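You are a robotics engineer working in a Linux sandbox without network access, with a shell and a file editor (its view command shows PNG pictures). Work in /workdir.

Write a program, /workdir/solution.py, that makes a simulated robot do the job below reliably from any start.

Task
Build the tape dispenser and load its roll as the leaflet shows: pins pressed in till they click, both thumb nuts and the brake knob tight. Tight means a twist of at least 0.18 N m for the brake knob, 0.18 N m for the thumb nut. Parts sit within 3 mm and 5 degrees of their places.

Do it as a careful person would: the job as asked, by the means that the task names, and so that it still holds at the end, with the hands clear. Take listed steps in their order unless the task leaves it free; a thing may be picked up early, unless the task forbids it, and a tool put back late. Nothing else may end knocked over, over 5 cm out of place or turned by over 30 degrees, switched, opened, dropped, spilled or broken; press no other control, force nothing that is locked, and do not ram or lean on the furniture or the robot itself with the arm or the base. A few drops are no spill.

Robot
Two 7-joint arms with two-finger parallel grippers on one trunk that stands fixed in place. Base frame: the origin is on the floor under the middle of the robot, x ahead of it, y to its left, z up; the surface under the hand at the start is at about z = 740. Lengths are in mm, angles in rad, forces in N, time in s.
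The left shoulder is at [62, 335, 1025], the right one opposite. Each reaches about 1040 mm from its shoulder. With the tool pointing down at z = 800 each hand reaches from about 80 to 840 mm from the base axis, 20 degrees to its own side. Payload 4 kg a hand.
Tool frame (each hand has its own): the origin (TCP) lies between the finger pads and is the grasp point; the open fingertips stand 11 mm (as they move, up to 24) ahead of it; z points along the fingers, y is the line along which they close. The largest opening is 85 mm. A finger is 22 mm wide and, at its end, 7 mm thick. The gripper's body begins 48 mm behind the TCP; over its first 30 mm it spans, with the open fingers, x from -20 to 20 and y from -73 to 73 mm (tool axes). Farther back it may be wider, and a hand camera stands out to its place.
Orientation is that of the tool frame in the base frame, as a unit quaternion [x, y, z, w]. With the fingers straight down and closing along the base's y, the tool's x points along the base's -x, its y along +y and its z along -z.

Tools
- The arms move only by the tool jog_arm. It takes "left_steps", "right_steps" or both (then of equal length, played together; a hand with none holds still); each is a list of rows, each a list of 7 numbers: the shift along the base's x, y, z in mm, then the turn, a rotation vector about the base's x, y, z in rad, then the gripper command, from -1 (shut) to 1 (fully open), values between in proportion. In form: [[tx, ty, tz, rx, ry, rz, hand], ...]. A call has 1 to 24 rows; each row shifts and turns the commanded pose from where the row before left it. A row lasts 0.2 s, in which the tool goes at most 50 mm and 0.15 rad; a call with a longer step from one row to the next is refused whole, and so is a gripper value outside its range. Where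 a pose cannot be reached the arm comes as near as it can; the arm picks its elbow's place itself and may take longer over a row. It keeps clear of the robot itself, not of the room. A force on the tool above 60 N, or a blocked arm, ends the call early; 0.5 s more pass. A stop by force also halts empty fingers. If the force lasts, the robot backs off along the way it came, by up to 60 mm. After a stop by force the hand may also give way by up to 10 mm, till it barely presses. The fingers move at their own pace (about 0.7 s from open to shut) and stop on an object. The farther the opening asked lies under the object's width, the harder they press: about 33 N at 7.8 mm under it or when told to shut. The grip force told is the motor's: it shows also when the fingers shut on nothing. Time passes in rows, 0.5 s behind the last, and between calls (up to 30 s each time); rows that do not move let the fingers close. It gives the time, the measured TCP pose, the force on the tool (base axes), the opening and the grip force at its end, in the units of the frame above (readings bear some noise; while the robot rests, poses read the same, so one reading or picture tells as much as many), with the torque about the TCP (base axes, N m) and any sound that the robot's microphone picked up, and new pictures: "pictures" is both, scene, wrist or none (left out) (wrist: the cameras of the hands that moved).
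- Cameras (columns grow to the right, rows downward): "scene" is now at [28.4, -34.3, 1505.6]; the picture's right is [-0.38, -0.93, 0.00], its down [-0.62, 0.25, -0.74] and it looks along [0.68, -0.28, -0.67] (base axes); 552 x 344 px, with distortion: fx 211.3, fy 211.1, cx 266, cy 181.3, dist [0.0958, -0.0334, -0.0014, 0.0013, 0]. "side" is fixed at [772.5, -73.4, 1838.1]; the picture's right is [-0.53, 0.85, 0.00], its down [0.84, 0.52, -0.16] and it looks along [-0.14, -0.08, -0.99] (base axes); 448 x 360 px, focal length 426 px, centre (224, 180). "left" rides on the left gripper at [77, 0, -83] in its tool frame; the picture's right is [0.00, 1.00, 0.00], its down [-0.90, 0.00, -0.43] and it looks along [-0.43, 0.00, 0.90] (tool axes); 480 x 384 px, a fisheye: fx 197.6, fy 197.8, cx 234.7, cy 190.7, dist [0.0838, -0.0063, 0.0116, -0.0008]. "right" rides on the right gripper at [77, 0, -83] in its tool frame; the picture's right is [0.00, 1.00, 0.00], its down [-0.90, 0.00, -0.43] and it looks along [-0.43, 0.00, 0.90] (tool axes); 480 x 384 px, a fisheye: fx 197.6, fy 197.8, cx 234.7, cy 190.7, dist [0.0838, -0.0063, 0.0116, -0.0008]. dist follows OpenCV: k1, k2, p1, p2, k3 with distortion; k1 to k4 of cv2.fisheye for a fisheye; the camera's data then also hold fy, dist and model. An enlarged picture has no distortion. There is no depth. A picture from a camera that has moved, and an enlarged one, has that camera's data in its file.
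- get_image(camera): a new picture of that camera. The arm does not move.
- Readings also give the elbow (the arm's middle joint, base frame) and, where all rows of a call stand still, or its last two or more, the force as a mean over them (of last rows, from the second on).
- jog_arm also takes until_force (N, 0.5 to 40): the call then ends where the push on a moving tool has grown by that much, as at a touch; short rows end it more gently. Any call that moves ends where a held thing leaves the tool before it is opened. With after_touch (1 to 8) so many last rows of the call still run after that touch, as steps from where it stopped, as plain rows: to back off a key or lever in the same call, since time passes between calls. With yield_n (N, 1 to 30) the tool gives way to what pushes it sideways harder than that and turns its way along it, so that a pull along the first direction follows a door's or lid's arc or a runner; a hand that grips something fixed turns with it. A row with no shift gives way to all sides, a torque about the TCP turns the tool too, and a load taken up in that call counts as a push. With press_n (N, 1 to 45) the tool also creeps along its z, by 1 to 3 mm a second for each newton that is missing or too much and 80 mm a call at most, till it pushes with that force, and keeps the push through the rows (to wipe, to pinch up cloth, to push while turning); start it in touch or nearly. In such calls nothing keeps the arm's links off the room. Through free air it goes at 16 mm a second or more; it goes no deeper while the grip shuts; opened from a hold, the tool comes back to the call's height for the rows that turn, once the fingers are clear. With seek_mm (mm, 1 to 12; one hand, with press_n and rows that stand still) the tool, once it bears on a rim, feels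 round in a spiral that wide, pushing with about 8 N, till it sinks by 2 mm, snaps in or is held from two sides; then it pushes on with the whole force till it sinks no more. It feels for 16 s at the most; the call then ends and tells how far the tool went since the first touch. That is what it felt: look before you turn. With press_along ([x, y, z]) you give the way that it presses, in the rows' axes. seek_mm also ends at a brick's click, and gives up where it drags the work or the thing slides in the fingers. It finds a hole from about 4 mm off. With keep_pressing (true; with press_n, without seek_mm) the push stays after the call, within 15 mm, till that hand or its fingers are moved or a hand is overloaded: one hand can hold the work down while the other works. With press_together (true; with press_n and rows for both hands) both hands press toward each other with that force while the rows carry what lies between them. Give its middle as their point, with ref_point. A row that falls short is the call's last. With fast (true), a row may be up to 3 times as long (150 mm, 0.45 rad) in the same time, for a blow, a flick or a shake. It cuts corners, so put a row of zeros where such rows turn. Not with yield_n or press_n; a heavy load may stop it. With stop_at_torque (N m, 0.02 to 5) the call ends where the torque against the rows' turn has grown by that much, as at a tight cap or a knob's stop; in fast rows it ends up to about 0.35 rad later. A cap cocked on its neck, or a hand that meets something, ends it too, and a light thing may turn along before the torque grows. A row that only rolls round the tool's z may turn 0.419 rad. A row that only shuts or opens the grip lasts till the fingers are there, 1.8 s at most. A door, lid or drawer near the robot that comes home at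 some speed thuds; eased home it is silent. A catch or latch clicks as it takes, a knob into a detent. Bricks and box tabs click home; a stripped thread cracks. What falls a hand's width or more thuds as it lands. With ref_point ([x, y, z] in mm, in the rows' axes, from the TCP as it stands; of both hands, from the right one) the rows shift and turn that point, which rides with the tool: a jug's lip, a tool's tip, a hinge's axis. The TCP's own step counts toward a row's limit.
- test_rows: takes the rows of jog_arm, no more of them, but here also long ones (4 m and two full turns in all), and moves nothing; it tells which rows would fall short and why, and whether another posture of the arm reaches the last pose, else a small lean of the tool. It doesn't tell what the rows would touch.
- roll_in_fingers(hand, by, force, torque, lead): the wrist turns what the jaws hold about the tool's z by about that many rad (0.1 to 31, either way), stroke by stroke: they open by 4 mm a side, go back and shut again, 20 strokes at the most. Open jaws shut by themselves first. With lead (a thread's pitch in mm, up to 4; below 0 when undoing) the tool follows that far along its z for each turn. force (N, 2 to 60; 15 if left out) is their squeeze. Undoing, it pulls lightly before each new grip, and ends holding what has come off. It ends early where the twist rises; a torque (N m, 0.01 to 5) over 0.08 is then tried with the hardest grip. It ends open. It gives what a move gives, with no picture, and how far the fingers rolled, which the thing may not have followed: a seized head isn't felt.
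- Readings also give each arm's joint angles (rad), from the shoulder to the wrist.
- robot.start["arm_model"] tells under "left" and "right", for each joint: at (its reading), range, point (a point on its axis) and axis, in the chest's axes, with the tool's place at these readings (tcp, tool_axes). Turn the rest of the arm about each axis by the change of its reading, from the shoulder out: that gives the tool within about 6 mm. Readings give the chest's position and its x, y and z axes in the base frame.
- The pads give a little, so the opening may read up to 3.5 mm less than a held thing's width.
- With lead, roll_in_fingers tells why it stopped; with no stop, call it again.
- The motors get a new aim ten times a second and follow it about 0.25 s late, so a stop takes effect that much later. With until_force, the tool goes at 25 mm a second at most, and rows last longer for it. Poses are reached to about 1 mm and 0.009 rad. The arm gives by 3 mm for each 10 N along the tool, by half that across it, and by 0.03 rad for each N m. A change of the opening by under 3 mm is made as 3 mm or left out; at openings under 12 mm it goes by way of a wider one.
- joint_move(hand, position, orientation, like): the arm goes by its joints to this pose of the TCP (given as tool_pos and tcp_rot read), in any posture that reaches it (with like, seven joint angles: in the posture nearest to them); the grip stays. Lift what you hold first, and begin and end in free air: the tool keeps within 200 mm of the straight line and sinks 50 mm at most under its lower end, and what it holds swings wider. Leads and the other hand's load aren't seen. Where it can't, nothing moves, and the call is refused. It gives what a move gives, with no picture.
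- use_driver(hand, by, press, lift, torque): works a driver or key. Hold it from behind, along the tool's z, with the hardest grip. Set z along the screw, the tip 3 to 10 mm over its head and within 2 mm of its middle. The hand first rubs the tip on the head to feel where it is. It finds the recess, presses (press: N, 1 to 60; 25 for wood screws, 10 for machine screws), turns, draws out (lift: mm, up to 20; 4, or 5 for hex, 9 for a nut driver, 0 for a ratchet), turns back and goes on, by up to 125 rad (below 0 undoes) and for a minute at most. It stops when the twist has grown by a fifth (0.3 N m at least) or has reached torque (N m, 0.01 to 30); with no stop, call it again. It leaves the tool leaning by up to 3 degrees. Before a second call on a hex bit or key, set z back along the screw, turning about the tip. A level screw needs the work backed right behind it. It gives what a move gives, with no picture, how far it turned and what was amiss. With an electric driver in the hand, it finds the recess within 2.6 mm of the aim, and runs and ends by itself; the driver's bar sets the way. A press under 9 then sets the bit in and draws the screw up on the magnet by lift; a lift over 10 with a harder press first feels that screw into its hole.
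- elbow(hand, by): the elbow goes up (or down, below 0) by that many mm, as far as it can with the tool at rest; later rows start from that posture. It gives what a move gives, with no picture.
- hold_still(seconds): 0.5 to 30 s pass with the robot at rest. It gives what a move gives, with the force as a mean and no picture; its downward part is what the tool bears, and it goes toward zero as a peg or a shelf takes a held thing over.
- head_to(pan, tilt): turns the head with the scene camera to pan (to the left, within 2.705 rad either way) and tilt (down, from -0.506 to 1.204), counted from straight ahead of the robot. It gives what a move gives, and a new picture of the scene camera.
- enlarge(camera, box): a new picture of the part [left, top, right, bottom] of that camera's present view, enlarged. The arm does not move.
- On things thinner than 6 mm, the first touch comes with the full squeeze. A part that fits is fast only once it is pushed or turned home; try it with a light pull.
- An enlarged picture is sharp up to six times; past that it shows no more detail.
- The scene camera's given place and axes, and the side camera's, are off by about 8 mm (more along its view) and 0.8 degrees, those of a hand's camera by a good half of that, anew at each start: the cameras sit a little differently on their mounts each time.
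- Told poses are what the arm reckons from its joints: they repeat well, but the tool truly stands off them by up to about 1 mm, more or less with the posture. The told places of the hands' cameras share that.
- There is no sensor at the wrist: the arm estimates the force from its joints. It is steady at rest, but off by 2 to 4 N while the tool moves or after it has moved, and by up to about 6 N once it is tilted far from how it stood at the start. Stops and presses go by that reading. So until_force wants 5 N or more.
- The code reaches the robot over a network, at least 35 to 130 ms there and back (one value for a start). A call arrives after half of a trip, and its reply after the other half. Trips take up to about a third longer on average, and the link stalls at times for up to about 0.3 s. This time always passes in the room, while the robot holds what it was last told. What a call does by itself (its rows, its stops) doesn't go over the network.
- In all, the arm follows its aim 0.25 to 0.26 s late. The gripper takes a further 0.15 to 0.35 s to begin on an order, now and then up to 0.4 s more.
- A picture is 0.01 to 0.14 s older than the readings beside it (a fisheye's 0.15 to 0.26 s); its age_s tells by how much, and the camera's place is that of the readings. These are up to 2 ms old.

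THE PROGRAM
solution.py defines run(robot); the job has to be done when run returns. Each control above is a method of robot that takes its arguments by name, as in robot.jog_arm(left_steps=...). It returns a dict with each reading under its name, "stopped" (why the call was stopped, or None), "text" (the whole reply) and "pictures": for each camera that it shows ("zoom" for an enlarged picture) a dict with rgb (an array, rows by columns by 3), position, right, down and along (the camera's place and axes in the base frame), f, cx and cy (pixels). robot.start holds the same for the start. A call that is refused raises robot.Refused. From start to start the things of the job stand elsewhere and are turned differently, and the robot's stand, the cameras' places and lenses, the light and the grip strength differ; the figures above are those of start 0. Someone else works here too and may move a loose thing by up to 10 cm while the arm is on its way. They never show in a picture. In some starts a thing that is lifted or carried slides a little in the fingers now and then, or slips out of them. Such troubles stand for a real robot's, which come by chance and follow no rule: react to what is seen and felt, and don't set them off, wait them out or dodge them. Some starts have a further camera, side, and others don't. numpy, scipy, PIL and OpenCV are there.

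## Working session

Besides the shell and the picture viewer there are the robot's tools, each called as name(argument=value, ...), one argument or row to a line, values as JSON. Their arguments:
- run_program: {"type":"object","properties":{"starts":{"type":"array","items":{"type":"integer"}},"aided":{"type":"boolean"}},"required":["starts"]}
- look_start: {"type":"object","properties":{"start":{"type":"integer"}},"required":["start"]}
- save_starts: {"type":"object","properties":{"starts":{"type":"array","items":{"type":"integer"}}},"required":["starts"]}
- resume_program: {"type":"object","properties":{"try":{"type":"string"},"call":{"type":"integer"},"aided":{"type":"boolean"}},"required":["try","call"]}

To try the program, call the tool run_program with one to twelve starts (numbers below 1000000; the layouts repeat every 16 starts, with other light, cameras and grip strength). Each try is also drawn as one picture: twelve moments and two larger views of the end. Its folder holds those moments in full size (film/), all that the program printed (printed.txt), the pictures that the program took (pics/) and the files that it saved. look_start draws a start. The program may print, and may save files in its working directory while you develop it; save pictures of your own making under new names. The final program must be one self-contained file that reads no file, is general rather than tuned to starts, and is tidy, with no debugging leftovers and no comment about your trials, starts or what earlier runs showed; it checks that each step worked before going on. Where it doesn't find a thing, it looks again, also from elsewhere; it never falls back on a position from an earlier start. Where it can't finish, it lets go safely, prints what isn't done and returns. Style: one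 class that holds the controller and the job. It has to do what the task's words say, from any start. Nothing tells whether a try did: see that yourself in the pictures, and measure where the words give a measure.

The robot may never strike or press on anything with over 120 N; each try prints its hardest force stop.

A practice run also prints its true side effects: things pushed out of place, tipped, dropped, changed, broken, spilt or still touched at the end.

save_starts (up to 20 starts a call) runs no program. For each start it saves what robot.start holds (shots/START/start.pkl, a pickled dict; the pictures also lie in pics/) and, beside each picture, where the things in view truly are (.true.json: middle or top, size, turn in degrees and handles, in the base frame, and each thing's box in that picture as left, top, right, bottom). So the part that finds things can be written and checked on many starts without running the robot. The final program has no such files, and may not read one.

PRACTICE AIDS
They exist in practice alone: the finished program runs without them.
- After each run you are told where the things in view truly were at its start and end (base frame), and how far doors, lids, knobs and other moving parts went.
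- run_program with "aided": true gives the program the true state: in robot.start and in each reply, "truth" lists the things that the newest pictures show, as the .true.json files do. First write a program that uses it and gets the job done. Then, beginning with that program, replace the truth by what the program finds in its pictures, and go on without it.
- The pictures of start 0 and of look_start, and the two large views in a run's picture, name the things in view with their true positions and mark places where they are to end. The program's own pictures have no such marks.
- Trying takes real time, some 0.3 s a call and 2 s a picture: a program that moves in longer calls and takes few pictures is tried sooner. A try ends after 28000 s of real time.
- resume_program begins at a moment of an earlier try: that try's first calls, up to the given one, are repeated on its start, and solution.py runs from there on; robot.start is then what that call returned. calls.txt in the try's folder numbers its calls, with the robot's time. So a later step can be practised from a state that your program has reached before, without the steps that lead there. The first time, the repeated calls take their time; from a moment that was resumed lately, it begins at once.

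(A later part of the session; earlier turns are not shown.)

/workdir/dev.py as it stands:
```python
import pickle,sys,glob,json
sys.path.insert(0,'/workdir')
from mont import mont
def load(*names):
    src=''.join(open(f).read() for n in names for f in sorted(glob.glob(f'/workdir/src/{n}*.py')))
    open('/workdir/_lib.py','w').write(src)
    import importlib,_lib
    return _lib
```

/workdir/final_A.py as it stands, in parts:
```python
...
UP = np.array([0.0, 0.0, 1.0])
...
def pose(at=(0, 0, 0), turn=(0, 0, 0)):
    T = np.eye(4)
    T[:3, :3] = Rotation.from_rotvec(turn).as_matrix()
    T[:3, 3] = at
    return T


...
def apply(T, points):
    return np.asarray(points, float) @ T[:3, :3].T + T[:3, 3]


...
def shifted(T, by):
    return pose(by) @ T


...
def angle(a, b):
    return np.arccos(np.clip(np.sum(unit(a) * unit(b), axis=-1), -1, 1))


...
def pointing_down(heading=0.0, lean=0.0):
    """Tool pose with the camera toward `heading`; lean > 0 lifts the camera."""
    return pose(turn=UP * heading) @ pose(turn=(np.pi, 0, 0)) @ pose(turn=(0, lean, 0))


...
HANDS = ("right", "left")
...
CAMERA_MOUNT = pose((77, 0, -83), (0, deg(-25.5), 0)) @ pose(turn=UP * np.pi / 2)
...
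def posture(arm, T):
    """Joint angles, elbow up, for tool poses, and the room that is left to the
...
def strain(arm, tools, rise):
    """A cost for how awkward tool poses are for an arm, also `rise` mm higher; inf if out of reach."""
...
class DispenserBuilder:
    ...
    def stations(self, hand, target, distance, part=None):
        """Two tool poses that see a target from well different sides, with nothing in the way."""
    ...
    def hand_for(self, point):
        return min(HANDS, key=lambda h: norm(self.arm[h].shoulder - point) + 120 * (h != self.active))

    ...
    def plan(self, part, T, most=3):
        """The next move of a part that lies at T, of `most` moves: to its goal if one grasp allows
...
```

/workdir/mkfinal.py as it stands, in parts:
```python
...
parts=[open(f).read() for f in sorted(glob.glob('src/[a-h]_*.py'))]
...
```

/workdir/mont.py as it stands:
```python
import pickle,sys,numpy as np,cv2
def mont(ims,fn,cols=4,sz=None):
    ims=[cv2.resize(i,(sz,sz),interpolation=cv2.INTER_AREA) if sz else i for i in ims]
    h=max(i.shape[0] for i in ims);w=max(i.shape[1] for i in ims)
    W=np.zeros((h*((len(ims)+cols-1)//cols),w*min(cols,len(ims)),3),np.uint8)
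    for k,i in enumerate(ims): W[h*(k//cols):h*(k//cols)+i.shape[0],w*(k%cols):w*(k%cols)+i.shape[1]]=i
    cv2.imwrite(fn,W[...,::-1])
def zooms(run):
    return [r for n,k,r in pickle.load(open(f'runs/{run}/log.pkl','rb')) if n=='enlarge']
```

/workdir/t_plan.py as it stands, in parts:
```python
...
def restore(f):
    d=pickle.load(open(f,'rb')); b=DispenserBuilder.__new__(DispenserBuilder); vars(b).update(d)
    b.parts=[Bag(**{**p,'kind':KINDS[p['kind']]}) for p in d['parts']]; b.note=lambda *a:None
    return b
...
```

```bash
cd /workdir && cat devtail.py mk.sh mkres.py mkfinal.py t_fin.py; cat src/a_geom.py
```

```text
# ---- dev ----
import resource, pickle, os, time as _time
np.set_printoptions(precision=2,suppress=True,linewidth=200)
LOG=open('notes.txt','w')
def say(*a): print(*[round(float(x),2) if isinstance(x,(float,np.floating)) else x for x in a],file=LOG,flush=True)
class Recorder:
    def __init__(s,robot,n=0):
        s._r=robot; s.start=robot.start; s.Refused=robot.Refused; s.n=n; s.f=open('log.pkl','wb'); s._dump('start',{},robot.start)
    def _dump(s,name,k,r):
        r=dict(r)
        r.pop('pictures',None)
        pickle.dump((name,k,r),s.f); s.f.flush()
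    def __getattr__(s,name):
        def f(**k):
            try: r=getattr(s._r,name)(**k)
            except s.Refused as e:
                say('  ! refused',name,e); s._dump(name,k,{'refused':str(e)}); raise
            s.n+=1; s._dump(name,k,r)
            ex=[l for l in r['text'].split('\n') if not l.startswith(('left_','right_','chest','head pan','time:')) and 'joints allow' not in l and 'of its own' not in l]
            if ex and name!='enlarge': say(f'  [{s.n}] {name} t={r.get("time")}',' | '.join(ex)[:420])
            return r
        return f
KINDS={k.name:k for k,_,_ in STEPS}
class Dev(DispenserBuilder):
    def note(s,*a): say(*a)
    def keep(s,view):
        rec=dict(n=s.robot.n,rgb=cv2.imencode('.png',view.rgb.astype(np.uint8))[1],f=view.f,cx=view.centre[0]+.5,cy=view.centre[1]+.5,tool=view.tool,hand=view.hand,
            mount=s.mount[view.hand],gap=s.gap(view.hand),board=view.board,scale=view.scale,kit=s.kit,plate=s.plate,
            parts=[(p.kind.name,p.T if p.seat is None else s.plate@p.seat) for p in s.parts],held=s.held and ([p is s.held.part for p in s.parts].index(True),s.held.T,s.held.width))
        with open('views.pkl','ab') as f: pickle.dump(rec,f)
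    def snapshot(s,part):
        i=[p is part for p in s.parts].index(True)
        say(f'== step {i} {part.kind.name} call {s.robot.n} t={s.state["time"]} cpu={_time.process_time():.0f} mem={resource.getrusage(0).ru_maxrss//1024}')
        d={k:v for k,v in vars(s).items() if k not in('robot','parts','install','prepare')}; d['state']={k:v for k,v in s.state.items() if k!='pictures'}
        d['parts']=[{**vars(p),'kind':p.kind.name} for p in s.parts]; d['n']=s.robot.n
        pickle.dump(d,open(f'snap{i}.pkl','wb'))
    def travel(s,hand,goal):
        if DROP and s.held:
            i=[p is s.held.part for p in s.parts].index(True)
            if i not in DROPPED:
                DROPPED.add(i)
                if RNG.random()<DROP.get(i,DROP['other']):
                    c=s.route(hand,goal); P=sum((between(s.arm[hand],a,b,10,.1) for a,b in zip([s.tool(hand)]+c,c)),[])
                    j=len(P)-1 if RNG.random()<.12 else RNG.integers(len(P))
                    s.follow(hand,s.route(hand,P[j]),shift=30.,turn=.12); say('  ! FIXTURE DROP',j,len(P),apply(inv(s.kit),s.held_pose()[:3,3]))
                    s.set_opening(hand,min(s.held.width+14,85)); s.jog(hand,[STILL]*3); s.set_opening(hand,0); s.check_hold()
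        super().travel(hand,goal)
ATTEMPTS=6; DROPPED=set(); RNG=np.random.default_rng()
def run(robot):
    global RESUME,UPTO
    try:
        if RESUME and RESUME.endswith('auto'):
            RESUME,UPTO=min(pickle.load(open('/workdir/resume.pkl','rb')),key=lambda e:abs(e[0]-robot.start['time'])+norm(np.array(e[1])-robot.start['left_tool_pos']))[2:]
        if RESUME:
            d=pickle.load(open(RESUME,'rb')); b=Dev.__new__(Dev); n=d.pop('n'); vars(b).update(d); b.robot=Recorder(robot,n)
            b.parts=[Bag(**{'trail':[],'tried':[],**p,'kind':KINDS[p['kind']]}) for p in d['parts']]
            if robot.start['time']>b.state['time']+1:
                b.state.update(robot.start); h=min(HANDS,key=lambda h:b.gap(h))
                if h!=b.active: b.reckoning[b.active]=b.kit,b.plate; b.kit,b.plate=b.reckoning[h]; b.active=h
                p=[p for p in b.parts if not p.done][0]; b.lose(p,p.T[:3,3],b.tool(h)[:3,3]); b.opening[h]=0; b.draw_back(h,40)
            b.prepare=lambda:None
        else: b=Dev(Recorder(robot))
        if UPTO is not None:
            inst=b.install
            b.install=lambda p: inst(p) if [q is p for q in b.parts].index(True)<UPTO else False
        if DROP:
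            inst2=b.install; bad=[]
            def goon(p):
                i=[q is p for q in b.parts].index(True)
                if bad and (i<9 or bad[-1]>=9) or b.held: return True
                if not inst2(p): bad.append(i); say('  !!! STEP FAILED',i); print('STEP FAILED',i); p.T=None if p.seat is None else p.T; p.mistaken=[]
                return True
            b.install=goon
        b.build()
    except Exception:
        import traceback; say(traceback.format_exc()); print(traceback.format_exc()[-700:])
#!/bin/bash
# mk.sh [snapshot] [upto]
cd /workdir
cat src/[a-h]_*.py devtail.py > solution.py
if [ -n "$1" ] && [ "$1" != "-" ]; then echo "RESUME='/workdir/$1'" >> solution.py; else echo "RESUME=None" >> solution.py; fi
echo "UPTO=${2:-None}" >> solution.py
echo "DROP=${3:-None}" >> solution.py
python -m py_compile solution.py
from lg import *
out=[]
for a in sys.argv[1:]:
    run,step,n=a.split(':'); d='/workdir/runs/'+run
    L=[r for _,_,r in stream(d+'/log.pkl') if 'refused' not in r]; r=L[int(n)]
    out.append((r['time'],r['left_tool_pos'],f'{d}/snap{step}.pkl',int(step)+1)); print(out[-1],r['left_finger_gap'],r['right_finger_gap'])
pickle.dump(out,open('resume.pkl','wb'))
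import glob,re,ast
HEAD='''"""Builds the tape dispenser and loads its roll, in the order of the leaflet.

Every part is modelled by simple solids, which are fitted to the edges in enlarged pictures of
the hand cameras. The side plate is found first and serves to calibrate both cameras. Each part
is then measured from close by, taken with a grasp that also serves for fitting it (or stood up
on the board first), measured again in the fingers, and lowered onto its post by sight and feel.
Pins are pushed till they click, nuts and knob turned till the twist rises. A part that has been
moved, or has left the fingers, is looked for and taken anew.

Lengths are in mm, angles in rad, forces in N.
"""
'''
TAIL='''

def run(robot):
    DispenserBuilder(robot).build()
'''
parts=[open(f).read() for f in sorted(glob.glob('src/[a-h]_*.py'))]
s=''
for p in parts:
    p=p.strip('\n')
    s+=('' if not s else '\n' if p.startswith('    ') else '\n\n')+p+'\n'
s='\n'.join(l for l in s.split('\n') if not l.endswith('#dev'))
s=HEAD+s+TAIL
open('final.py','w').write(s); t=ast.parse(s)
for i,l in enumerate(s.split('\n'),1):
    if len(l)>120 or l!=l.rstrip(): print('LONG',i,len(l),l.strip()[:70])
names=[n.name for n in ast.walk(t) if isinstance(n,(ast.FunctionDef,ast.ClassDef))]+[x.id for n in t.body if isinstance(n,ast.Assign) for g in n.targets for x in ast.walk(g) if isinstance(x,ast.Name)]
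for n in set(names):
    if len(re.findall(r'\b'+n+r'\b',s))<2: print('UNUSED',n)
for f in ast.walk(t):
    if isinstance(f,ast.FunctionDef):
        st={x.id for x in ast.walk(f) if isinstance(x,ast.Name) and isinstance(x.ctx,ast.Store)}|{a.arg for a in f.args.args}
        ld={x.id for x in ast.walk(f) if isinstance(x,ast.Name) and isinstance(x.ctx,ast.Load)}
        if st-ld-{'_','self'}: print('unused local',f.name,st-ld-{'_','self'})
print(len(s.split('\n')),'lines', 'note' in s and re.findall(r'self\.(?:note|keep|snapshot)\(',s))
import json,cv2,glob,sys,numpy as np
# t_fin.py RUN start:from-to ... : the zoom pictures of a final-build run
out=[]
for a in sys.argv[2:]:
    s,r=a.split(':'); lo,hi=map(int,r.split('-')); d=f'runs/{sys.argv[1]}_start{s}'
    F=sorted(glob.glob(d+'/pics/*zoom.png'),key=lambda f:int(f.split('/')[-1].split('_')[0])); N=[int(l.split()[0]) for l in open(d+'/calls.txt') if 'enlarge' in l]
    for f,n in zip(F,N):
        if lo<=n<=hi:
            im=cv2.resize(cv2.imread(f),(320,320)); c=json.load(open(f[:-3]+'json'))
            cv2.putText(im,f'{s}:{n} '+' '.join(f'{x:.0f}' for x in c['position']),(3,14),0,.5,(0,255,255),1); out.append(im)
while len(out)%5: out.append(0*out[0])
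cv2.imwrite('pics/a.png',np.vstack([np.hstack(out[i:i+5]) for i in range(0,len(out),5)]))
import itertools
import re
from types import SimpleNamespace as Bag

import cv2
import numpy as np
from scipy import ndimage
from scipy.spatial.transform import Rotation

# ----------------------------------------------------------------------------
# Poses: 4 x 4 matrices, mm and rad
# ----------------------------------------------------------------------------

UP = np.array([0.0, 0.0, 1.0])
deg = np.radians


def pose(at=(0, 0, 0), turn=(0, 0, 0)):
    T = np.eye(4)
    T[:3, :3] = Rotation.from_rotvec(turn).as_matrix()
    T[:3, 3] = at
    return T


def inv(T):
    return np.linalg.inv(T)


def apply(T, points):
    return np.asarray(points, float) @ T[:3, :3].T + T[:3, 3]


def spread(poses, points):
    """The points at each of many poses."""
    return points @ np.swapaxes(poses[..., :3, :3], -1, -2) + poses[..., None, :3, 3]


def shifted(T, by):
    return pose(by) @ T


def nudged(T, step):
    """T shifted by step[:3] and turned by step[3:] about its own origin."""
    N = pose(T[:3, 3] + step[:3], step[3:])
    N[:3, :3] = N[:3, :3] @ T[:3, :3]
    return N


def offset(A, B):
    """The step for which nudged(A, step) is B."""
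    turn = Rotation.from_matrix(B[:3, :3] @ A[:3, :3].T).as_rotvec()
    return np.concatenate([B[:3, 3] - A[:3, 3], turn])


def norm(v):
    return np.linalg.norm(v, axis=-1)


def unit(v):
    return v / np.maximum(norm(v), 1e-9)[..., None]


def shortened(v, by):
    return unit(v) * max(norm(v) - by, 0)


def angle(a, b):
    return np.arccos(np.clip(np.sum(unit(a) * unit(b), axis=-1), -1, 1))


def wrap(a):
    return (a + np.pi) % (2 * np.pi) - np.pi


def pointing_down(heading=0.0, lean=0.0):
    """Tool pose with the camera toward `heading`; lean > 0 lifts the camera."""
    return pose(turn=UP * heading) @ pose(turn=(np.pi, 0, 0)) @ pose(turn=(0, lean, 0))


# ----------------------------------------------------------------------------
# Solids: blocks, turned shapes and the rims of drilled holes
# ----------------------------------------------------------------------------

GRID = 0.125


def block(x, y, z):
    lo, hi = np.sort(np.array([x, y, z], float), axis=1).T
    return Bag(kind="block", mid=(lo + hi) / 2, half=(hi - lo) / 2)


def turned(profile, at=(0, 0)):
    """A solid of revolution; the (radius, z) profile runs counter-clockwise."""
    profile = np.array(profile, float)
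    radius, low, high = profile[:, 0].max(), profile[:, 1].min(), profile[:, 1].max()
    origin = np.array([0.0, low - 2])
    inside = np.zeros((int((high - low + 4) / GRID) + 1, int((radius + 2) / GRID) + 1), np.uint8)
    cv2.fillPoly(inside, [np.round((profile - origin) / GRID).astype(np.int32)], 1)
    table = ndimage.distance_transform_edt(1 - inside) - ndimage.distance_transform_edt(inside)
    return Bag(kind="turned", profile=profile, at=np.array(at, float), origin=origin,
               table=table * GRID, mid=np.array([*at, (low + high) / 2]),
               half=np.array([radius, radius, (high - low) / 2]))


def tube(bore, radius, low, high, bevel=0.8, at=(0, 0)):
    return turned([(bore, low), (radius - bevel, low), (radius, low + bevel),
                   (radius, high - bevel), (radius - bevel, high), (bore, high)], at)


def hole(radius, low, high, at):
    return Bag(kind="hole", radius=radius, ends=(low, high), at=np.array(at, float))


def distance(solids, points):
    """Signed distance of points from a union of solids."""
    best = np.full(points.shape[:-1], np.inf)
    for s in solids:
        if s.kind == "block":
            q = np.abs(points - s.mid) - s.half
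            d = norm(np.maximum(q, 0)) + np.minimum(q.max(axis=-1), 0)
        elif s.kind == "turned":
            r = np.hypot(points[..., 0] - s.at[0], points[..., 1] - s.at[1]) / GRID
            z = (points[..., 2] - s.origin[1]) / GRID
            col = np.minimum(r + 0.5, s.table.shape[1] - 1).astype(int)
            row = np.clip(z + 0.5, 0, s.table.shape[0] - 1).astype(int)
            d = s.table[row, col] + GRID * np.maximum(np.hypot(r - col, z - row) - 0.75, 0)
        else:
            continue
        best = np.minimum(best, d)
    return best


def circle(radius, z, at, step):
    count = int(np.clip(2 * np.pi * radius / step, 12, 72))
    a = (np.arange(count) + 0.5) * 2 * np.pi / count
    out = np.stack([np.cos(a), np.sin(a), 0 * a], axis=1)
    return np.array([*at, z]) + radius * out, out


def line(a, b, step):
    count = max(int(norm(b - a) / step), 1)
    return a + (b - a) * ((np.arange(count) + 0.5) / count)[:, None]


def lattice(x, y, z, step):
    axes = [np.linspace(a, b, int(np.ceil(abs(b - a) / step)) + 1) for a, b in (x, y, z)]
    return np.stack(np.meshgrid(*axes), axis=-1).reshape(-1, 3)


def creases(s, step):
    """Points on the sharp edges of a solid, with the normals of the two faces."""
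    if s.kind == "block":
        axes = np.eye(3)
        for k, a, b in itertools.product(range(3), (-1, 1), (-1, 1)):
            n1, n2 = a * axes[k - 1], b * axes[k - 2]
            mid = s.mid + (n1 + n2) * s.half
            yield line(mid - axes[k] * s.half, mid + axes[k] * s.half, step), n1, n2
    elif s.kind == "hole":
        for z, face in zip(s.ends, (-UP, UP)):
            points, out = circle(s.radius, z, s.at, step)
            yield points, face, -out
    else:
        run = np.roll(s.profile, -1, axis=0) - s.profile
        normals = unit(run[:, ::-1] * (1, -1))
        for i, (r, z) in enumerate(s.profile):
            if r > 0:
                points, out = circle(r, z, s.at, step)
                n1, n2 = (n[0] * out + n[1] * UP for n in (normals[i - 1], normals[i]))
                yield points, n1, n2


def flanks(s, eye, step):
    """The straight outlines of a turned solid, as seen from `eye`."""
    toward = eye[:2] - s.at
    for a, b in zip(s.profile, np.roll(s.profile, -1, axis=0)):
        if b[1] - a[1] < 2 or a[0] == 0:
            continue
        nr, nz = unit(np.array([b[1] - a[1], a[0] - b[0]]))
        cos = (nr * a[0] - nz * (eye[2] - a[1])) / (nr * max(norm(toward), 1e-6))
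        if abs(cos) < 1:
            for side in (-1, 1):
                t = np.arctan2(toward[1], toward[0]) + side * np.arccos(cos)
                out = np.array([np.cos(t), np.sin(t), 0])
                p, q = (np.array([*s.at, z]) + r * out for r, z in (a, b))
                yield line(p, q, step), unit(q - p), nr * out + nz * UP


def outline(solids, eye, step):
    """Edge points that face `eye`: places, directions, outward normals, and
    whether each is a silhouette (rather than a fold between two seen faces)."""
    pieces = []
    for s in solids:
        cache = vars(s).setdefault("edges", {})
        if step not in cache:
            rows = [np.hstack(np.broadcast_arrays(*c)) for c in creases(s, step)]
            cache[step] = np.vstack(rows)
        p, n1, n2 = np.split(cache[step], 3, axis=1)
        ray = unit(eye - p)
        a, b = np.sum(n1 * ray, axis=1), np.sum(n2 * ray, axis=1)
        rim = (np.minimum(a, b) <= 0) | (s.kind == "hole")
        seen = (a if s.kind == "hole" else np.maximum(a, b)) > 0.02
        pieces.append(np.column_stack([p, np.cross(n1, n2), n1 + n2, rim])[seen])
        if s.kind == "turned":
            for points, along, out in flanks(s, eye, step):
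                pieces.append(np.hstack([points, np.tile([*along, *out, 1], (len(points), 1))]))
    table = np.vstack(pieces)
    return table[:, :3], unit(table[:, 3:6]), unit(table[:, 6:9]), table[:, 9] > 0


def body(solids, T):
    """Solids at a pose, with a bounding sphere."""
    filled = [s for s in solids if s.kind != "hole"]
    lo = np.min([s.mid - s.half for s in filled], axis=0)
    hi = np.max([s.mid + s.half for s in filled], axis=0)
    return Bag(solids=solids, T=T, back=inv(T), mid=apply(T, (lo + hi) / 2), reach=norm(hi - lo) / 2)


def clearance(bodies, points, enough=30.0):
    """Distance of each point from the nearest body, up to `enough`."""
    best = np.full(points.shape[:-1], enough)
    for b in bodies:
        near = norm(points - b.mid) < b.reach + enough
        if near.any():
            best[near] = np.minimum(best[near], distance(b.solids, apply(b.back, points[near])))
    return best


def hidden(bodies, points, eye):
    depths = np.cumsum(np.linspace(0.6, 5.0, 42))
    along = points[:, None] + unit(eye - points)[:, None] * depths[:, None]
    return clearance(bodies, along, 1.0).min(axis=1) < -0.25
```

View /workdir/runs/024_start103/film.png

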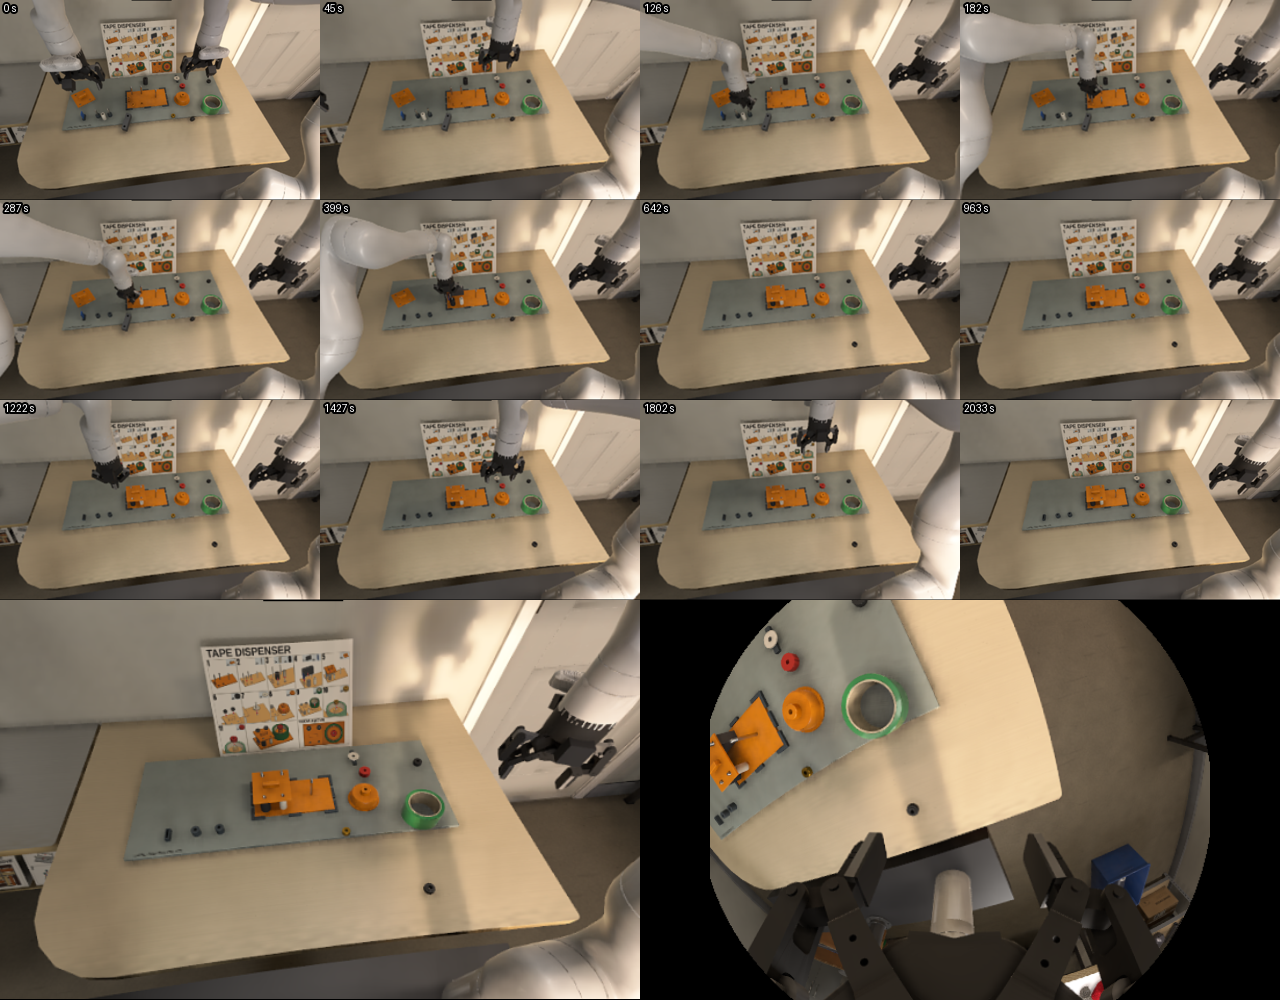

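```bash
cd /workdir && cat src/b_vis.py; ls runs/024_start103/film; ls shots | head -50; nproc; free -g
```

```text
# ----------------------------------------------------------------------------
# Pictures: projecting, finding edges, fitting solids to them
# ----------------------------------------------------------------------------


def make_view(picture, tool, mount):
    """An enlarged (so undistorted) picture, taken at a tool pose."""
    rgb = np.asarray(picture["rgb"], np.float32)
    soft = cv2.GaussianBlur(np.log(rgb + 20), (0, 0), 0.9)
    return Bag(rgb=rgb, soft=soft, f=picture["f"], centre=np.array([picture["cx"], picture["cy"]]) - 0.5,
               size=np.array(rgb.shape[1::-1]), tool=tool, T=tool @ mount, maps={})


def project(view, points):
    p = apply(inv(view.T), points)
    return view.centre + view.f * p[..., :2] / np.maximum(p[..., 2:], 1.0)


def sight_lines(view, pixels):
    flat = (np.asarray(pixels, float) - view.centre) / view.f
    return unit(np.concatenate([flat, np.ones_like(flat[..., :1])], axis=-1) @ view.T[:3, :3].T)


def on_level(view, pixels, z):
    ray, eye = sight_lines(view, pixels), view.T[:3, 3]
    return eye + ray * ((z - eye[2]) / np.minimum(ray[..., 2], -1e-3))[..., None]


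def within(view, pixels, margin=3):
    return np.all((pixels >= margin) & (pixels <= view.size - 1 - margin), axis=-1)


def sample(image, pixels):
    grid = np.asarray(pixels, np.float32)
    return cv2.remap(image, grid[..., 0], grid[..., 1], cv2.INTER_LINEAR, borderMode=cv2.BORDER_REPLICATE)


def ramp(x, low, high):
    return np.clip((x - low) / (high - low), 0, 1)


def grown(mask, by):
    return cv2.dilate(mask, cv2.getStructuringElement(cv2.MORPH_ELLIPSE, (2 * int(by + 0.5) + 1,) * 2))


def likeness(view, colour):
    """How well each pixel has a colour, judged against the kit board's grey."""
    if colour not in view.maps:
        level = np.log(cv2.GaussianBlur(view.rgb, (0, 0), 0.8) + 8) - np.log(view.board + 8)
        red, green, blue = np.moveaxis(level.astype(np.float32), -1, 0)
        warm, yellow = red - green, green - blue
        grey = 1 - ramp(np.maximum(np.abs(warm - 0.03), np.abs(yellow)), 0.13, 0.22)
        not_orange = ramp(0.24 + 0.2 * np.minimum(yellow, 1) - warm, 0, 0.06)

        def lighter(size):
            """Than the surroundings, `size` mm across."""
            coarse = np.clip(128 + 64 * blue[::2, ::2], 0, 255).astype(np.uint8)
            around = cv2.medianBlur(coarse, int(np.clip(size * view.scale / 2, 3, 250)) | 1)
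            return blue - (cv2.resize(around, blue.shape[::-1]) - 128.0) / 64

        def glossy():
            """Steel mirrors what is round it, so it shows as a band of sharp changes."""
            change = norm(np.concatenate(np.gradient(view.soft, axis=(0, 1)), axis=-1))
            band = grown(ramp(change, 0.012 + 0.08 / view.scale, 0.025 + 0.16 / view.scale), 1.8 * view.scale)
            return 1 - grown(1 - band, 1.8 * view.scale + 1.5)

        view.maps[colour] = {
            "orange": lambda: ramp(warm, 0.13, 0.25) * ramp(yellow, 0.12, 0.25),
            "brass": lambda: np.maximum(ramp(yellow, 0.16, 0.36) * ramp(warm, -0.15, -0.05),
                                        0.7 * ramp(lighter(50), 0.2, 0.4) * ramp(green, 0.25, 0.45)) * not_orange,
            "red": lambda: ramp(warm - np.abs(yellow), 0.2, 0.45),
            "green": lambda: ramp(-warm, 0.08, 0.18) * ramp(yellow, -0.03, 0.08),
            "blue": lambda: ramp(-yellow, 0.13, 0.28) * ramp(-warm, 0.04, 0.13),
            "black": lambda: ramp(-red, 0.2, 0.42) * grey,
            "white": lambda: ramp(np.minimum(lighter(70), blue), 0.1, 0.3) * grey * ramp(blue - red, -0.24, -0.1),
            "steel": glossy,
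        }[colour]().astype(np.float32)
    return view.maps[colour]


def seen_edges(view, solids, T, others, step):
    """The edges of a thing that should show in a view; `outer` marks its outline."""
    eye = view.T[:3, 3]
    own, along, out, rim = outline(solids, apply(inv(T), eye), step)
    points = apply(T, own)
    pixels = project(view, points)
    keep = within(view, pixels)
    keep[keep] = ~hidden([body(solids, T), *others], points[keep], eye)
    own, along, out, rim, pixels = (a[keep] for a in (own, along, out, rim, pixels))
    normal = unit((project(view, apply(T, own + 0.1 * along)) - pixels)[:, ::-1] * (1, -1))
    outward = project(view, apply(T, own + 0.1 * out)) - pixels
    normal *= np.where(np.sum(normal * outward, axis=1) < 0, -1, 1)[:, None]
    scale = view.f / norm(body(solids, T).mid - eye)
    farthest = (project(view, points) @ normal.T).max(axis=0, initial=-np.inf)
    outer = rim & (np.sum(pixels * normal, axis=1) > farthest - 0.7 * scale)
    return Bag(view=view, own=own, pixels=pixels, normal=normal, rim=rim, outer=outer, scale=scale)


def match_edges(e, span, image=None):
    """Looks up to `span` pixels across each edge for the step in the picture."""
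    image = e.view.soft if image is None else image
    across = np.arange(-np.ceil(span) - 2, np.ceil(span) + 3)
    sideways = np.array([-1.5, 0, 1.5])[:, None, None, None] * (e.normal[:, ::-1] * (1, -1))[:, None]
    grid = e.pixels[:, None] + across[:, None] * e.normal[:, None]
    colours = np.mean([sample(image, grid + s) for s in sideways], axis=0)
    slope = norm(colours[:, 2:] - colours[:, :-2]) / 2
    left, mid, right = slope[:, :-2], slope[:, 1:-1], slope[:, 2:]
    strength = mid / (mid + 0.05)
    rating = np.where((mid >= left) & (mid > right), strength, 0) * np.exp(-0.7 * (across[2:-2] / span) ** 2)
    rows, best = np.arange(len(rating)), rating.argmax(axis=1)
    l, m, r = left[rows, best], mid[rows, best], right[rows, best]
    shift = across[2:-2][best] + np.clip((l - r) / np.minimum(2 * (l + r - 2 * m), -1e-6), -0.5, 0.5)
    e.found = e.pixels + shift[:, None] * e.normal
    e.shift = shift
    e.strength = np.where(rating[rows, best] > 0, np.clip((m - 0.012) / 0.04, 0, 1), 0)
    return e


def misses(e, T):
    return np.sum((project(e.view, apply(T, e.own)) - e.found) * e.normal, axis=1)


def robust_solve(residuals, weights, prior, start, width):
    """Gauss-Newton with Cauchy weights; `prior` gives further, plain residuals."""
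    x = np.array(start, float)
    probes = 1e-4 * np.eye(len(x))
    for _ in range(3):
        r, p = residuals(x), prior(x)
        J = np.stack([residuals(x + d) - r for d in probes], axis=1) / 1e-4
        P = np.stack([prior(x + d) - p for d in probes], axis=1) / 1e-4
        step = np.zeros(len(x))
        for _ in range(3):
            w = weights / (1 + ((r + J @ step) / width) ** 2) / width ** 2
            step = -np.linalg.solve(J.T @ (J * w[:, None]) + P.T @ P, J.T @ (w * r) + P.T @ p)
        x += step
        if np.abs(J @ step).max() < 0.3:
            break
    return x


00_0s.png
01_45s.png
02_126s.png
03_182s.png
04_287s.png
05_399s.png
06_642s.png
07_963s.png
08_1222s.png
09_1427s.png
10_1802s.png
11_2033s.png
0
1
10
11
12
13
14
15
2
3
4
5
6
7
8
9
2
               total        used        free      shared  buff/cache   available
Mem:               3           0           3           0           0           3
Swap:              0           0           0
```

```bash
cd /workdir && python - <<'E'
import cv2,glob,numpy as np
out=[]
for s in [98,99,101,103,104,105,106,108,110,111]:
    im=cv2.imread(f'runs/024_start{s}/film.png')[600:,:640]
    im=cv2.resize(im,(512,320),interpolation=cv2.INTER_AREA); cv2.putText(im,str(s),(5,20),0,.7,(0,255,255),2); out.append(im)
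out+= [0*out[0]]*2
cv2.imwrite('pics/a.png',np.vstack([np.hstack(out[i:i+3]) for i in range(0,12,3)]))
E
cat lg.py t_plan.py t_sur.py t_show.py rep.py | head -150
```

```text
from dev import *
load('a','b','c','d','e')
from _lib import *
np.set_printoptions(precision=2,suppress=True,linewidth=200)
KINDS={k.name:k for k,_,_ in STEPS}
def stream(f):
    with open(f,'rb') as h:
        while True:
            try: yield pickle.load(h)
            except EOFError: return
def rundir(s): return sorted(glob.glob(f'runs/*{s}'))[-1] if not str(s).isdigit() else sorted(glob.glob(f'runs/*_start{s}'))[-1]
def toolof(r,h): return pose(r[h+'_tool_pos'],Rotation.from_quat(r[h+'_tcp_rot']).as_rotvec())
def views(run):
    out=[]
    for r in stream(run+'/views.pkl'):
        v=make_view({**r,'rgb':cv2.imdecode(r['rgb'],1)},r['tool'],r['mount']); v.hand=r['hand']; v.board=r['board']; v.scale=r['scale']; v.r=r; v.n=r['n']
        v.fingers=body(finger_solids(r['gap']-1.8*bool(r['held']))+PALM,r['tool']); out.append(v)
    return out
def scene(v):
    r=v.r; it=[(NEST,r['kit']),(SIDE_PLATE,r['plate'])]+[(h,r['kit']) for h in HOLDERS]
    for i,(n,T) in enumerate(r['parts']):
        if r['held'] and r['held'][0]==i: T=v.tool@r['held'][1]
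        if T is not None: it.append((KINDS[n].solids,T))
    return it
def draw(v,it=None,s=1,step=2.5):
    it=scene(v) if it is None else it; B=[body(*x) for x in it]+[v.fingers]
    im=cv2.resize((255*(v.rgb/255)**.75).astype(np.uint8),None,fx=s,fy=s,interpolation=cv2.INTER_CUBIC)
    for sol,T in it:
        e=seen_edges(v,sol,T,B,step)
        for p in e.pixels: cv2.circle(im,tuple(np.round(((p+.5)*s-.5)*16).astype(int)),11,(0,255,0),-1,cv2.LINE_AA,4)
    cv2.putText(im,str(v.n),(4,18),0,.6,(255,255,0),2)
    return im
if __name__=='__main__':
    V=views(rundir(sys.argv[1])); a,b=map(int,sys.argv[2:4]); V=[v for v in V if a<=v.n<=b]
    mont([draw(v) for v in V],'pics/a.png',4)
from dev import *
load('a','b','c','d','e','f','g')
from _lib import *
import time
np.set_printoptions(precision=2,suppress=True,linewidth=150)
KINDS={k.name:k for k,_,_ in STEPS}
def restore(f):
    d=pickle.load(open(f,'rb')); b=DispenserBuilder.__new__(DispenserBuilder); vars(b).update(d)
    b.parts=[Bag(**{**p,'kind':KINDS[p['kind']]}) for p in d['parts']]; b.note=lambda *a:None
    return b
def chain(b,p):
    o=''
    for i in range(4):
        m=b.plan(p,p.T)
        if m is None: return o+'FAIL'
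        l=[np.degrees(angle((T@m.grasp)[:3,2],-UP)) for T in (m.source,m.target)]
        o+=f"{m.hand[0].upper()}{m.cost:.1f}"+(f"({l[0]:.0f},{l[1]:.0f})" if max(l)>3 else '')+('' if m.final else '>')
        p.T=m.target; b.active=m.hand
        if m.final: return o
    return o+'LOOP'
if __name__=='__main__':
  rng=np.random.default_rng(int(sys.argv[1])); N=int(sys.argv[2])
  for i in map(int,sys.argv[3:]):
    n=0; t=time.time(); fails=0
    while n<N:
        b=restore(f'runs/014_start{rng.choice([4,11])}/snap{i}.pkl'); p=b.parts[i]; k=p.kind; W=b.world(p)
        face=[(0,np.pi/2,0),(np.pi,0,0),(0,0,0)][rng.integers(1 if k is PIN else 3)] if k.round else (np.pi/2,0,0) if k is WIPER else [(0,np.pi/2,0),(np.pi/2,0,0),(0,0,0)][rng.integers(3)] if k is HAND_GRIP else [(0,0,0),(np.pi,0,0)][rng.integers(2)]
        if k is WASHER: face=(0,0,0)
        if k is HUB and face[1]: continue
        xy=(rng.uniform(-200,150),rng.uniform(-250,250),30)
        T=levelled(k,b.kit@pose(xy,UP*rng.uniform(0,7))@pose(turn=face)@pose(-k.mid),W,b.kit[2,3])
        if clearance(W,apply(T,k.bulk)).min()<-0.5: continue
        n+=1; p.T=T; o=chain(b,p); fails+='FAIL' in o or 'LOOP' in o
        print(k.name,apply(inv(b.kit)@T,k.mid).round(),np.degrees(angle(T[:3,2],UP)).round(),o,flush=True)
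    print('==',k.name,fails,'/',N,round((time.time()-t)/N,1),'s')
from lg import *
load('a','b','c','d','e','f','g'); import importlib,_lib; importlib.reload(_lib)
from _lib import *
import time, lg
for n in ('body','finger_solids','PALM','make_view'): setattr(lg,n,getattr(_lib,n))
def truth(d):
    t={}
    for n,k,r in stream(d+'/log.pkl'):
        if r.get('time') and r['time']>80: break
        for x in r.get('truth') or []: t[x['name']]=x
    return t
def builder(d):
    start=next(stream(d+'/log.pkl'))[2]; start['pictures']={h:None for h in HANDS}
    b=DispenserBuilder(Bag(start=start)); sn=pickle.load(open(d+'/snap0.pkl','rb')); b.kit,b.plate,b.active=sn['kit'],sn['plate'],sn['active']; b.note=lambda *a:None
    return b,sn
if __name__=='__main__':
  for d in sys.argv[1:]:
    b,sn=builder(d); V=[v for v in views(d) if v.n<=sn['n']]
    V=[v for v in V if v.hand=='right'][-4:]+[v for v in V if v.hand=='left'][-4:]
    for p in b.parts:
        if p.store is not None: p.T=b.kit@p.store
    sc=[]; s0=_lib.search
    def sr(v,k,*a,**kw):
        r=s0(v,k,*a,**kw); sc.append((k.name.split()[-1][:4]+k.name[0],round(r[1],2))); return r
    _lib.search=sr; t=time.time(); b.survey(V); _lib.search=s0
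    tr=truth(d); o=''
    for p in b.parts:
        if p.store is None:
            if p.T is None: o+=f' {p.kind.name}:MISSING'; continue
            m=apply(p.T,p.kind.mid); c=[x for n,x in tr.items() if p.kind.name.split()[-1] in n and (p.kind.name.split()[-1]!='roller' or p.kind.name.split()[0] in n) and (p.kind is not ROLL or 'tape' in n) and (p.kind is not CHEEK or 'cheek' in n)]
            if not c: o+=f' {p.kind.name}:?'; continue
            x=min(c,key=lambda x:norm(x['centre']-m)); tl=np.degrees(angle(p.T[:3,2],UP))
            o+=f" {p.kind.name.split()[-1][:4]}:{norm(x['centre']-m):.0f}"+(f"({tl:.0f}/{x['tilt']})" if min(tl,180-tl)>4 or x['tilt']>4 else '')
    print(d[-10:],round(time.time()-t),o,'\n     ',' '.join(f'{a}{b}' for a,b in sc),flush=True)
from lg import *
out=[]
for a in sys.argv[2:]:
    s,ns=a.split(':'); V=views(f'runs/{sys.argv[1]}_start{s}'); 
    for n in map(int,ns.split(',')):
        v=min(V,key=lambda v:abs(v.n-n)); out.append(draw(v,step=3.5))
mont(out,'pics/a.png',4)
import sys,glob,re
# rep.py RUN : one line per step with the unusual things
for d in sorted(glob.glob(f'runs/{sys.argv[1]}_start*'),key=lambda d:int(d.split('start')[1])):
    L=open(d+'/notes.txt').read().split('\n'); print('#####',d,open(d+'/printed.txt').read().strip().split('\n')[-1][:150], [l for l in L if l.startswith('==')][-1:] )
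    step=''
    for l in L:
        nums=[float(x) for x in re.findall(r'-?\d+\.?\d*(?:e-?\d+)?',l)]
        show=False
        if l.startswith('=='): step=' '.join(l.split()[2:5]); continue
        t=l.strip()
        if t.startswith('!') or 'Traceback' in t or 'Error' in t or t.startswith('File'): show=True
        elif t.startswith('['): show=not('heard: snap' in t and 'stopped' not in t) and not ('roll_in_fingers' in t and ('stopped' not in t or 'rose to the torque' in t) and 'heard' not in t) and 'changed by as much' not in t
        elif t.startswith('in hand'): show=max(map(abs,nums[:3]))>2 or max(map(abs,nums[3:6]))>2.5 or nums[6]<0.62
        elif t.startswith('hover'): show=nums[-1]<0.62
        elif t.startswith('stored'): show=nums[-1]<0.6
        elif t.startswith('inspected'): show=len(nums)<5 or nums[3]<0.58 or max(map(abs,nums[:3]))>20
        elif t.startswith('plate'): show=nums[-1]<0.55 or max(map(abs,nums[:3]))>1.6
        elif t.startswith('pin tip'): show=max(map(abs,nums))>1.6
        elif t.startswith('sits'): show=nums[-1]<0.68 or nums[2]>1.2
        elif t.startswith('move'): show='False' in t
        if show: print('  ',step,'|',t[:230])
```

View /workdir/pics/a.png

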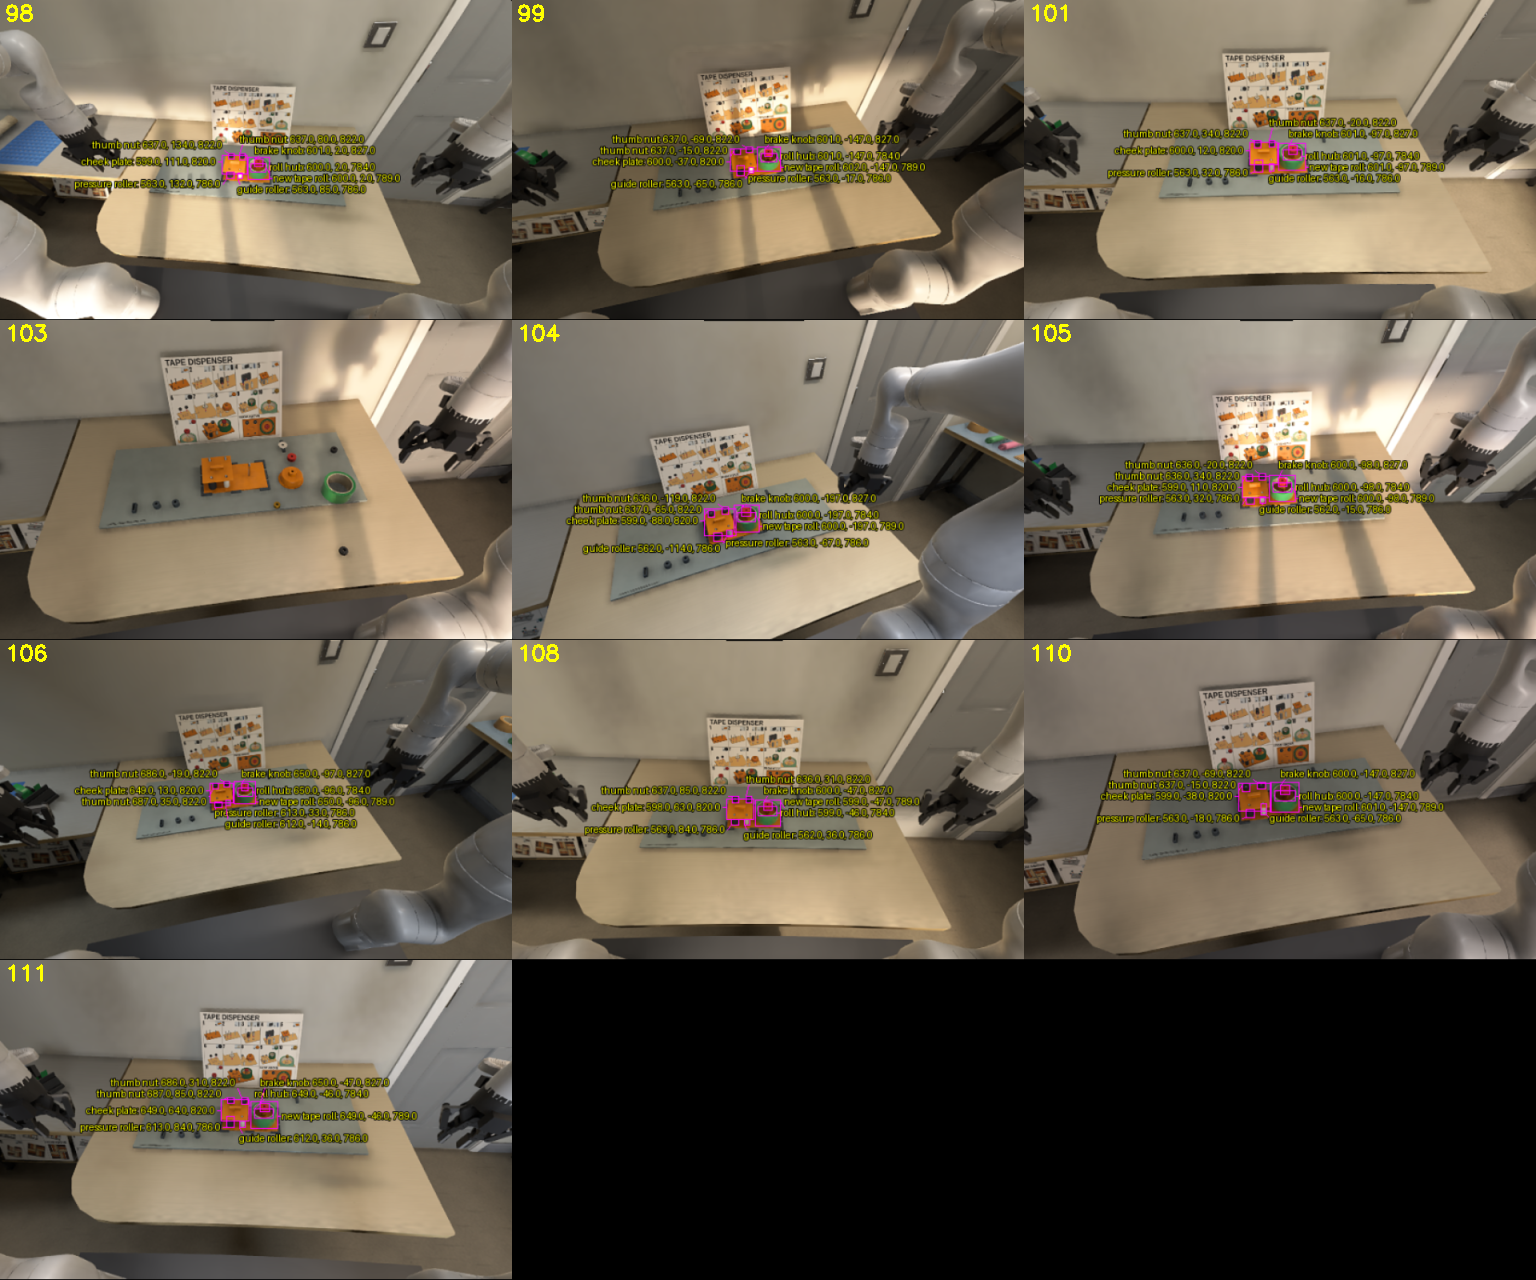

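```bash
cd /workdir && cp -r src src_024 && cat dev.py | head -40 && cat > t_reach.py <<'E'
from t_plan import *
b=restore('runs/014_start4/snap7.pkl'); p=b.parts[7]; print(b.kit[:3,3]); print(b.arm)
for x in (-380,-320,-260,-200,200,260,320):
    o=''
    for y in range(560,-561,-140):
        t=apply(b.kit,(x,y,-5)); s=''
        for h in ('left','right'):
            S=b.stations(h,t,170,p); st=strain(b.arm[h],np.array(S),0); e=[(T@CAMERA_MOUNT)[:3,3]-t for T in S]
            s+=h[0].upper() if np.isfinite(st).all() and angle(*e)>.5 and max(angle(v,UP) for v in e)<.9 else h[0] if np.isfinite(st).all() else '.'
        s+='/'+b.hand_for(t)[0]
        p.T=shifted(b.kit@pose((x,y,-12)),(0,0,0)); m=b.plan(p,p.T,1); s+=':'+(m.hand[0] if m else '-')
        o+=' '+s
    print(x,o,flush=True)
for ahead in (-280,-150,-20):
    print(ahead,[round(float(posture(b.arm[h],b.kit@pose((ahead,b.arm[h].side*y,300))@pointing_down(0,.12))[1]),2) for h in HANDS for y in (120,380)])
E
OMP_NUM_THREADS=1 python t_reach.py
```

```text
import pickle,sys,glob,json
sys.path.insert(0,'/workdir')
from mont import mont
def load(*names):
    src=''.join(open(f).read() for n in names for f in sorted(glob.glob(f'/workdir/src/{n}*.py')))
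    open('/workdir/_lib.py','w').write(src)
    import importlib,_lib
    return _lib
[648.92 -94.09 751.47]
{'right': namespace(shoulder=array([  60. , -330.1, 1024.7]), side=np.float64(-1.0), upper=np.float64(420.7811901689523), fore=np.float64(314.46745459586117), tool=np.float64(309.5004038769578), limits=array([3.05, 2.2 , 3.05, 2.53, 3.05, 2.04, 3.05])), 'left': namespace(shoulder=array([  60. ,  329.9, 1024.7]), side=np.float64(1.0), upper=np.float64(420.75343135855707), fore=np.float64(314.4178907123448), tool=np.float64(309.50042003202515), limits=array([3.05, 2.2 , 3.05, 2.53, 3.05, 2.04, 3.05]))}Traceback (most recent call last):
  File "/workdir/t_reach.py", line 11, in <module>
    p.T=shifted(b.kit@pose((x,y,-12)),(0,0,0)); m=b.plan(p,p.T,1); s+=':'+(m.hand[0] if m else '-')
                                                  ~~~~~~^^^^^^^^^
  File "/workdir/_lib.py", line 1463, in plan
    moves = {hand: way(hand) for hand in HANDS}
                   ~~~^^^^^^
  File "/workdir/_lib.py", line 1459, in <lambda>
    ways = (lambda hand: self.move_to_goal(part, T, hand),
                         ~~~~~~~~~~~~~~~~~^^^^^^^^^^^^^^^
  File "/workdir/_lib.py", line 1436, in move_to_goal
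    kind.entry + HOVER - part.goal[2, 3], self.world(part), part.tried)
                                                            ^^^^^^^^^^
AttributeError: 'types.SimpleNamespace' object has no attribute 'tried'
```

```bash
cd /workdir && sed -i "s/Bag(\*\*{\*\*p,'kind'/Bag(**{'trail':[],'tried':[],**p,'kind'/" t_plan.py && sed -i 's/014_start4/014_start11/; s/; print(b.arm)//' t_reach.py && time OMP_NUM_THREADS=1 python t_reach.py
```

```text
[650.22 -44.06 751.27]
-380  LR/l:l LR/l:- LR/l:- LR/l:l LR/l:l LR/r:l LR/r:l LR/r:- LR/r:-
-320  LR/l:l LR/l:l LR/l:l LR/l:l LR/l:l LR/r:l LR/r:l LR/r:- LR/r:-
-260  LR/l:l LR/l:l LR/l:l LR/l:l LR/l:l LR/r:l LR/r:- LR/r:- LR/r:-
-200  LR/l:l LR/l:l LR/l:l LR/l:l LR/l:l LR/r:l LR/r:- LR/r:- LR/r:-
200  L./l:- Lr/l:- LR/l:- Lr/l:- lR/l:- LR/r:- LR/r:- lR/r:- .R/r:-
260  L./l:- Lr/l:- Lr/l:- Lr/l:- LR/l:- lr/r:- lR/r:- .R/r:- .R/r:-
320  L./l:- L./l:- Lr/l:- lr/l:- lr/l:- lr/l:- lr/r:- .R/r:- .R/r:-
-280 [0.64, 0.57, 0.74, 0.53]
-150 [0.72, 0.74, 0.66, 0.75]
-20 [0.53, 0.57, 0.45, 0.59]
real	0m22.148s
user	0m21.274s
sys	0m0.318s
```

```bash
cd /workdir && sed "s/xy=(rng.uniform(-200,150),rng.uniform(-250,250),30)/xy=(rng.uniform(-390,-170),rng.uniform(-570,570),30) if rng.random()<.7 else (rng.uniform(-170,200),rng.choice([-1,1])*rng.uniform(460,580),30)/; s/rng.choice(\[4,11\])/rng.choice([4,11,2,9])/" t_plan.py > t_plan2.py; ls -d runs/014_start* runs/015_start*; python - <<'E'
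import pickle,glob
for f in sorted(glob.glob('/workdir/runs/01[45]_start*/snap13.pkl')): print(f,pickle.load(open(f,'rb'))['kit'][:3,3].round())
E
```

```text
runs/014_start0
runs/014_start1
runs/014_start11
runs/014_start12
runs/014_start13
runs/014_start4
runs/014_start6
runs/014_start7
runs/015_start18
runs/015_start21
runs/015_start24
runs/015_start25
runs/015_start26
runs/015_start28
runs/015_start30
runs/015_start31
/workdir/runs/014_start11/snap13.pkl [649. -45. 751.]
/workdir/runs/014_start4/snap13.pkl [650. -95. 752.]
/workdir/runs/015_start18/snap13.pkl [599.  55. 752.]
/workdir/runs/015_start21/snap13.pkl [599. -44. 753.]
/workdir/runs/015_start24/snap13.pkl [ 599. -144.  751.]
/workdir/runs/015_start25/snap13.pkl [600. -44. 752.]
/workdir/runs/015_start26/snap13.pkl [649. -45. 751.]
/workdir/runs/015_start28/snap13.pkl [599.   6. 751.]
/workdir/runs/015_start30/snap13.pkl [599. -95. 751.]
/workdir/runs/015_start31/snap13.pkl [649.   6. 752.]
```

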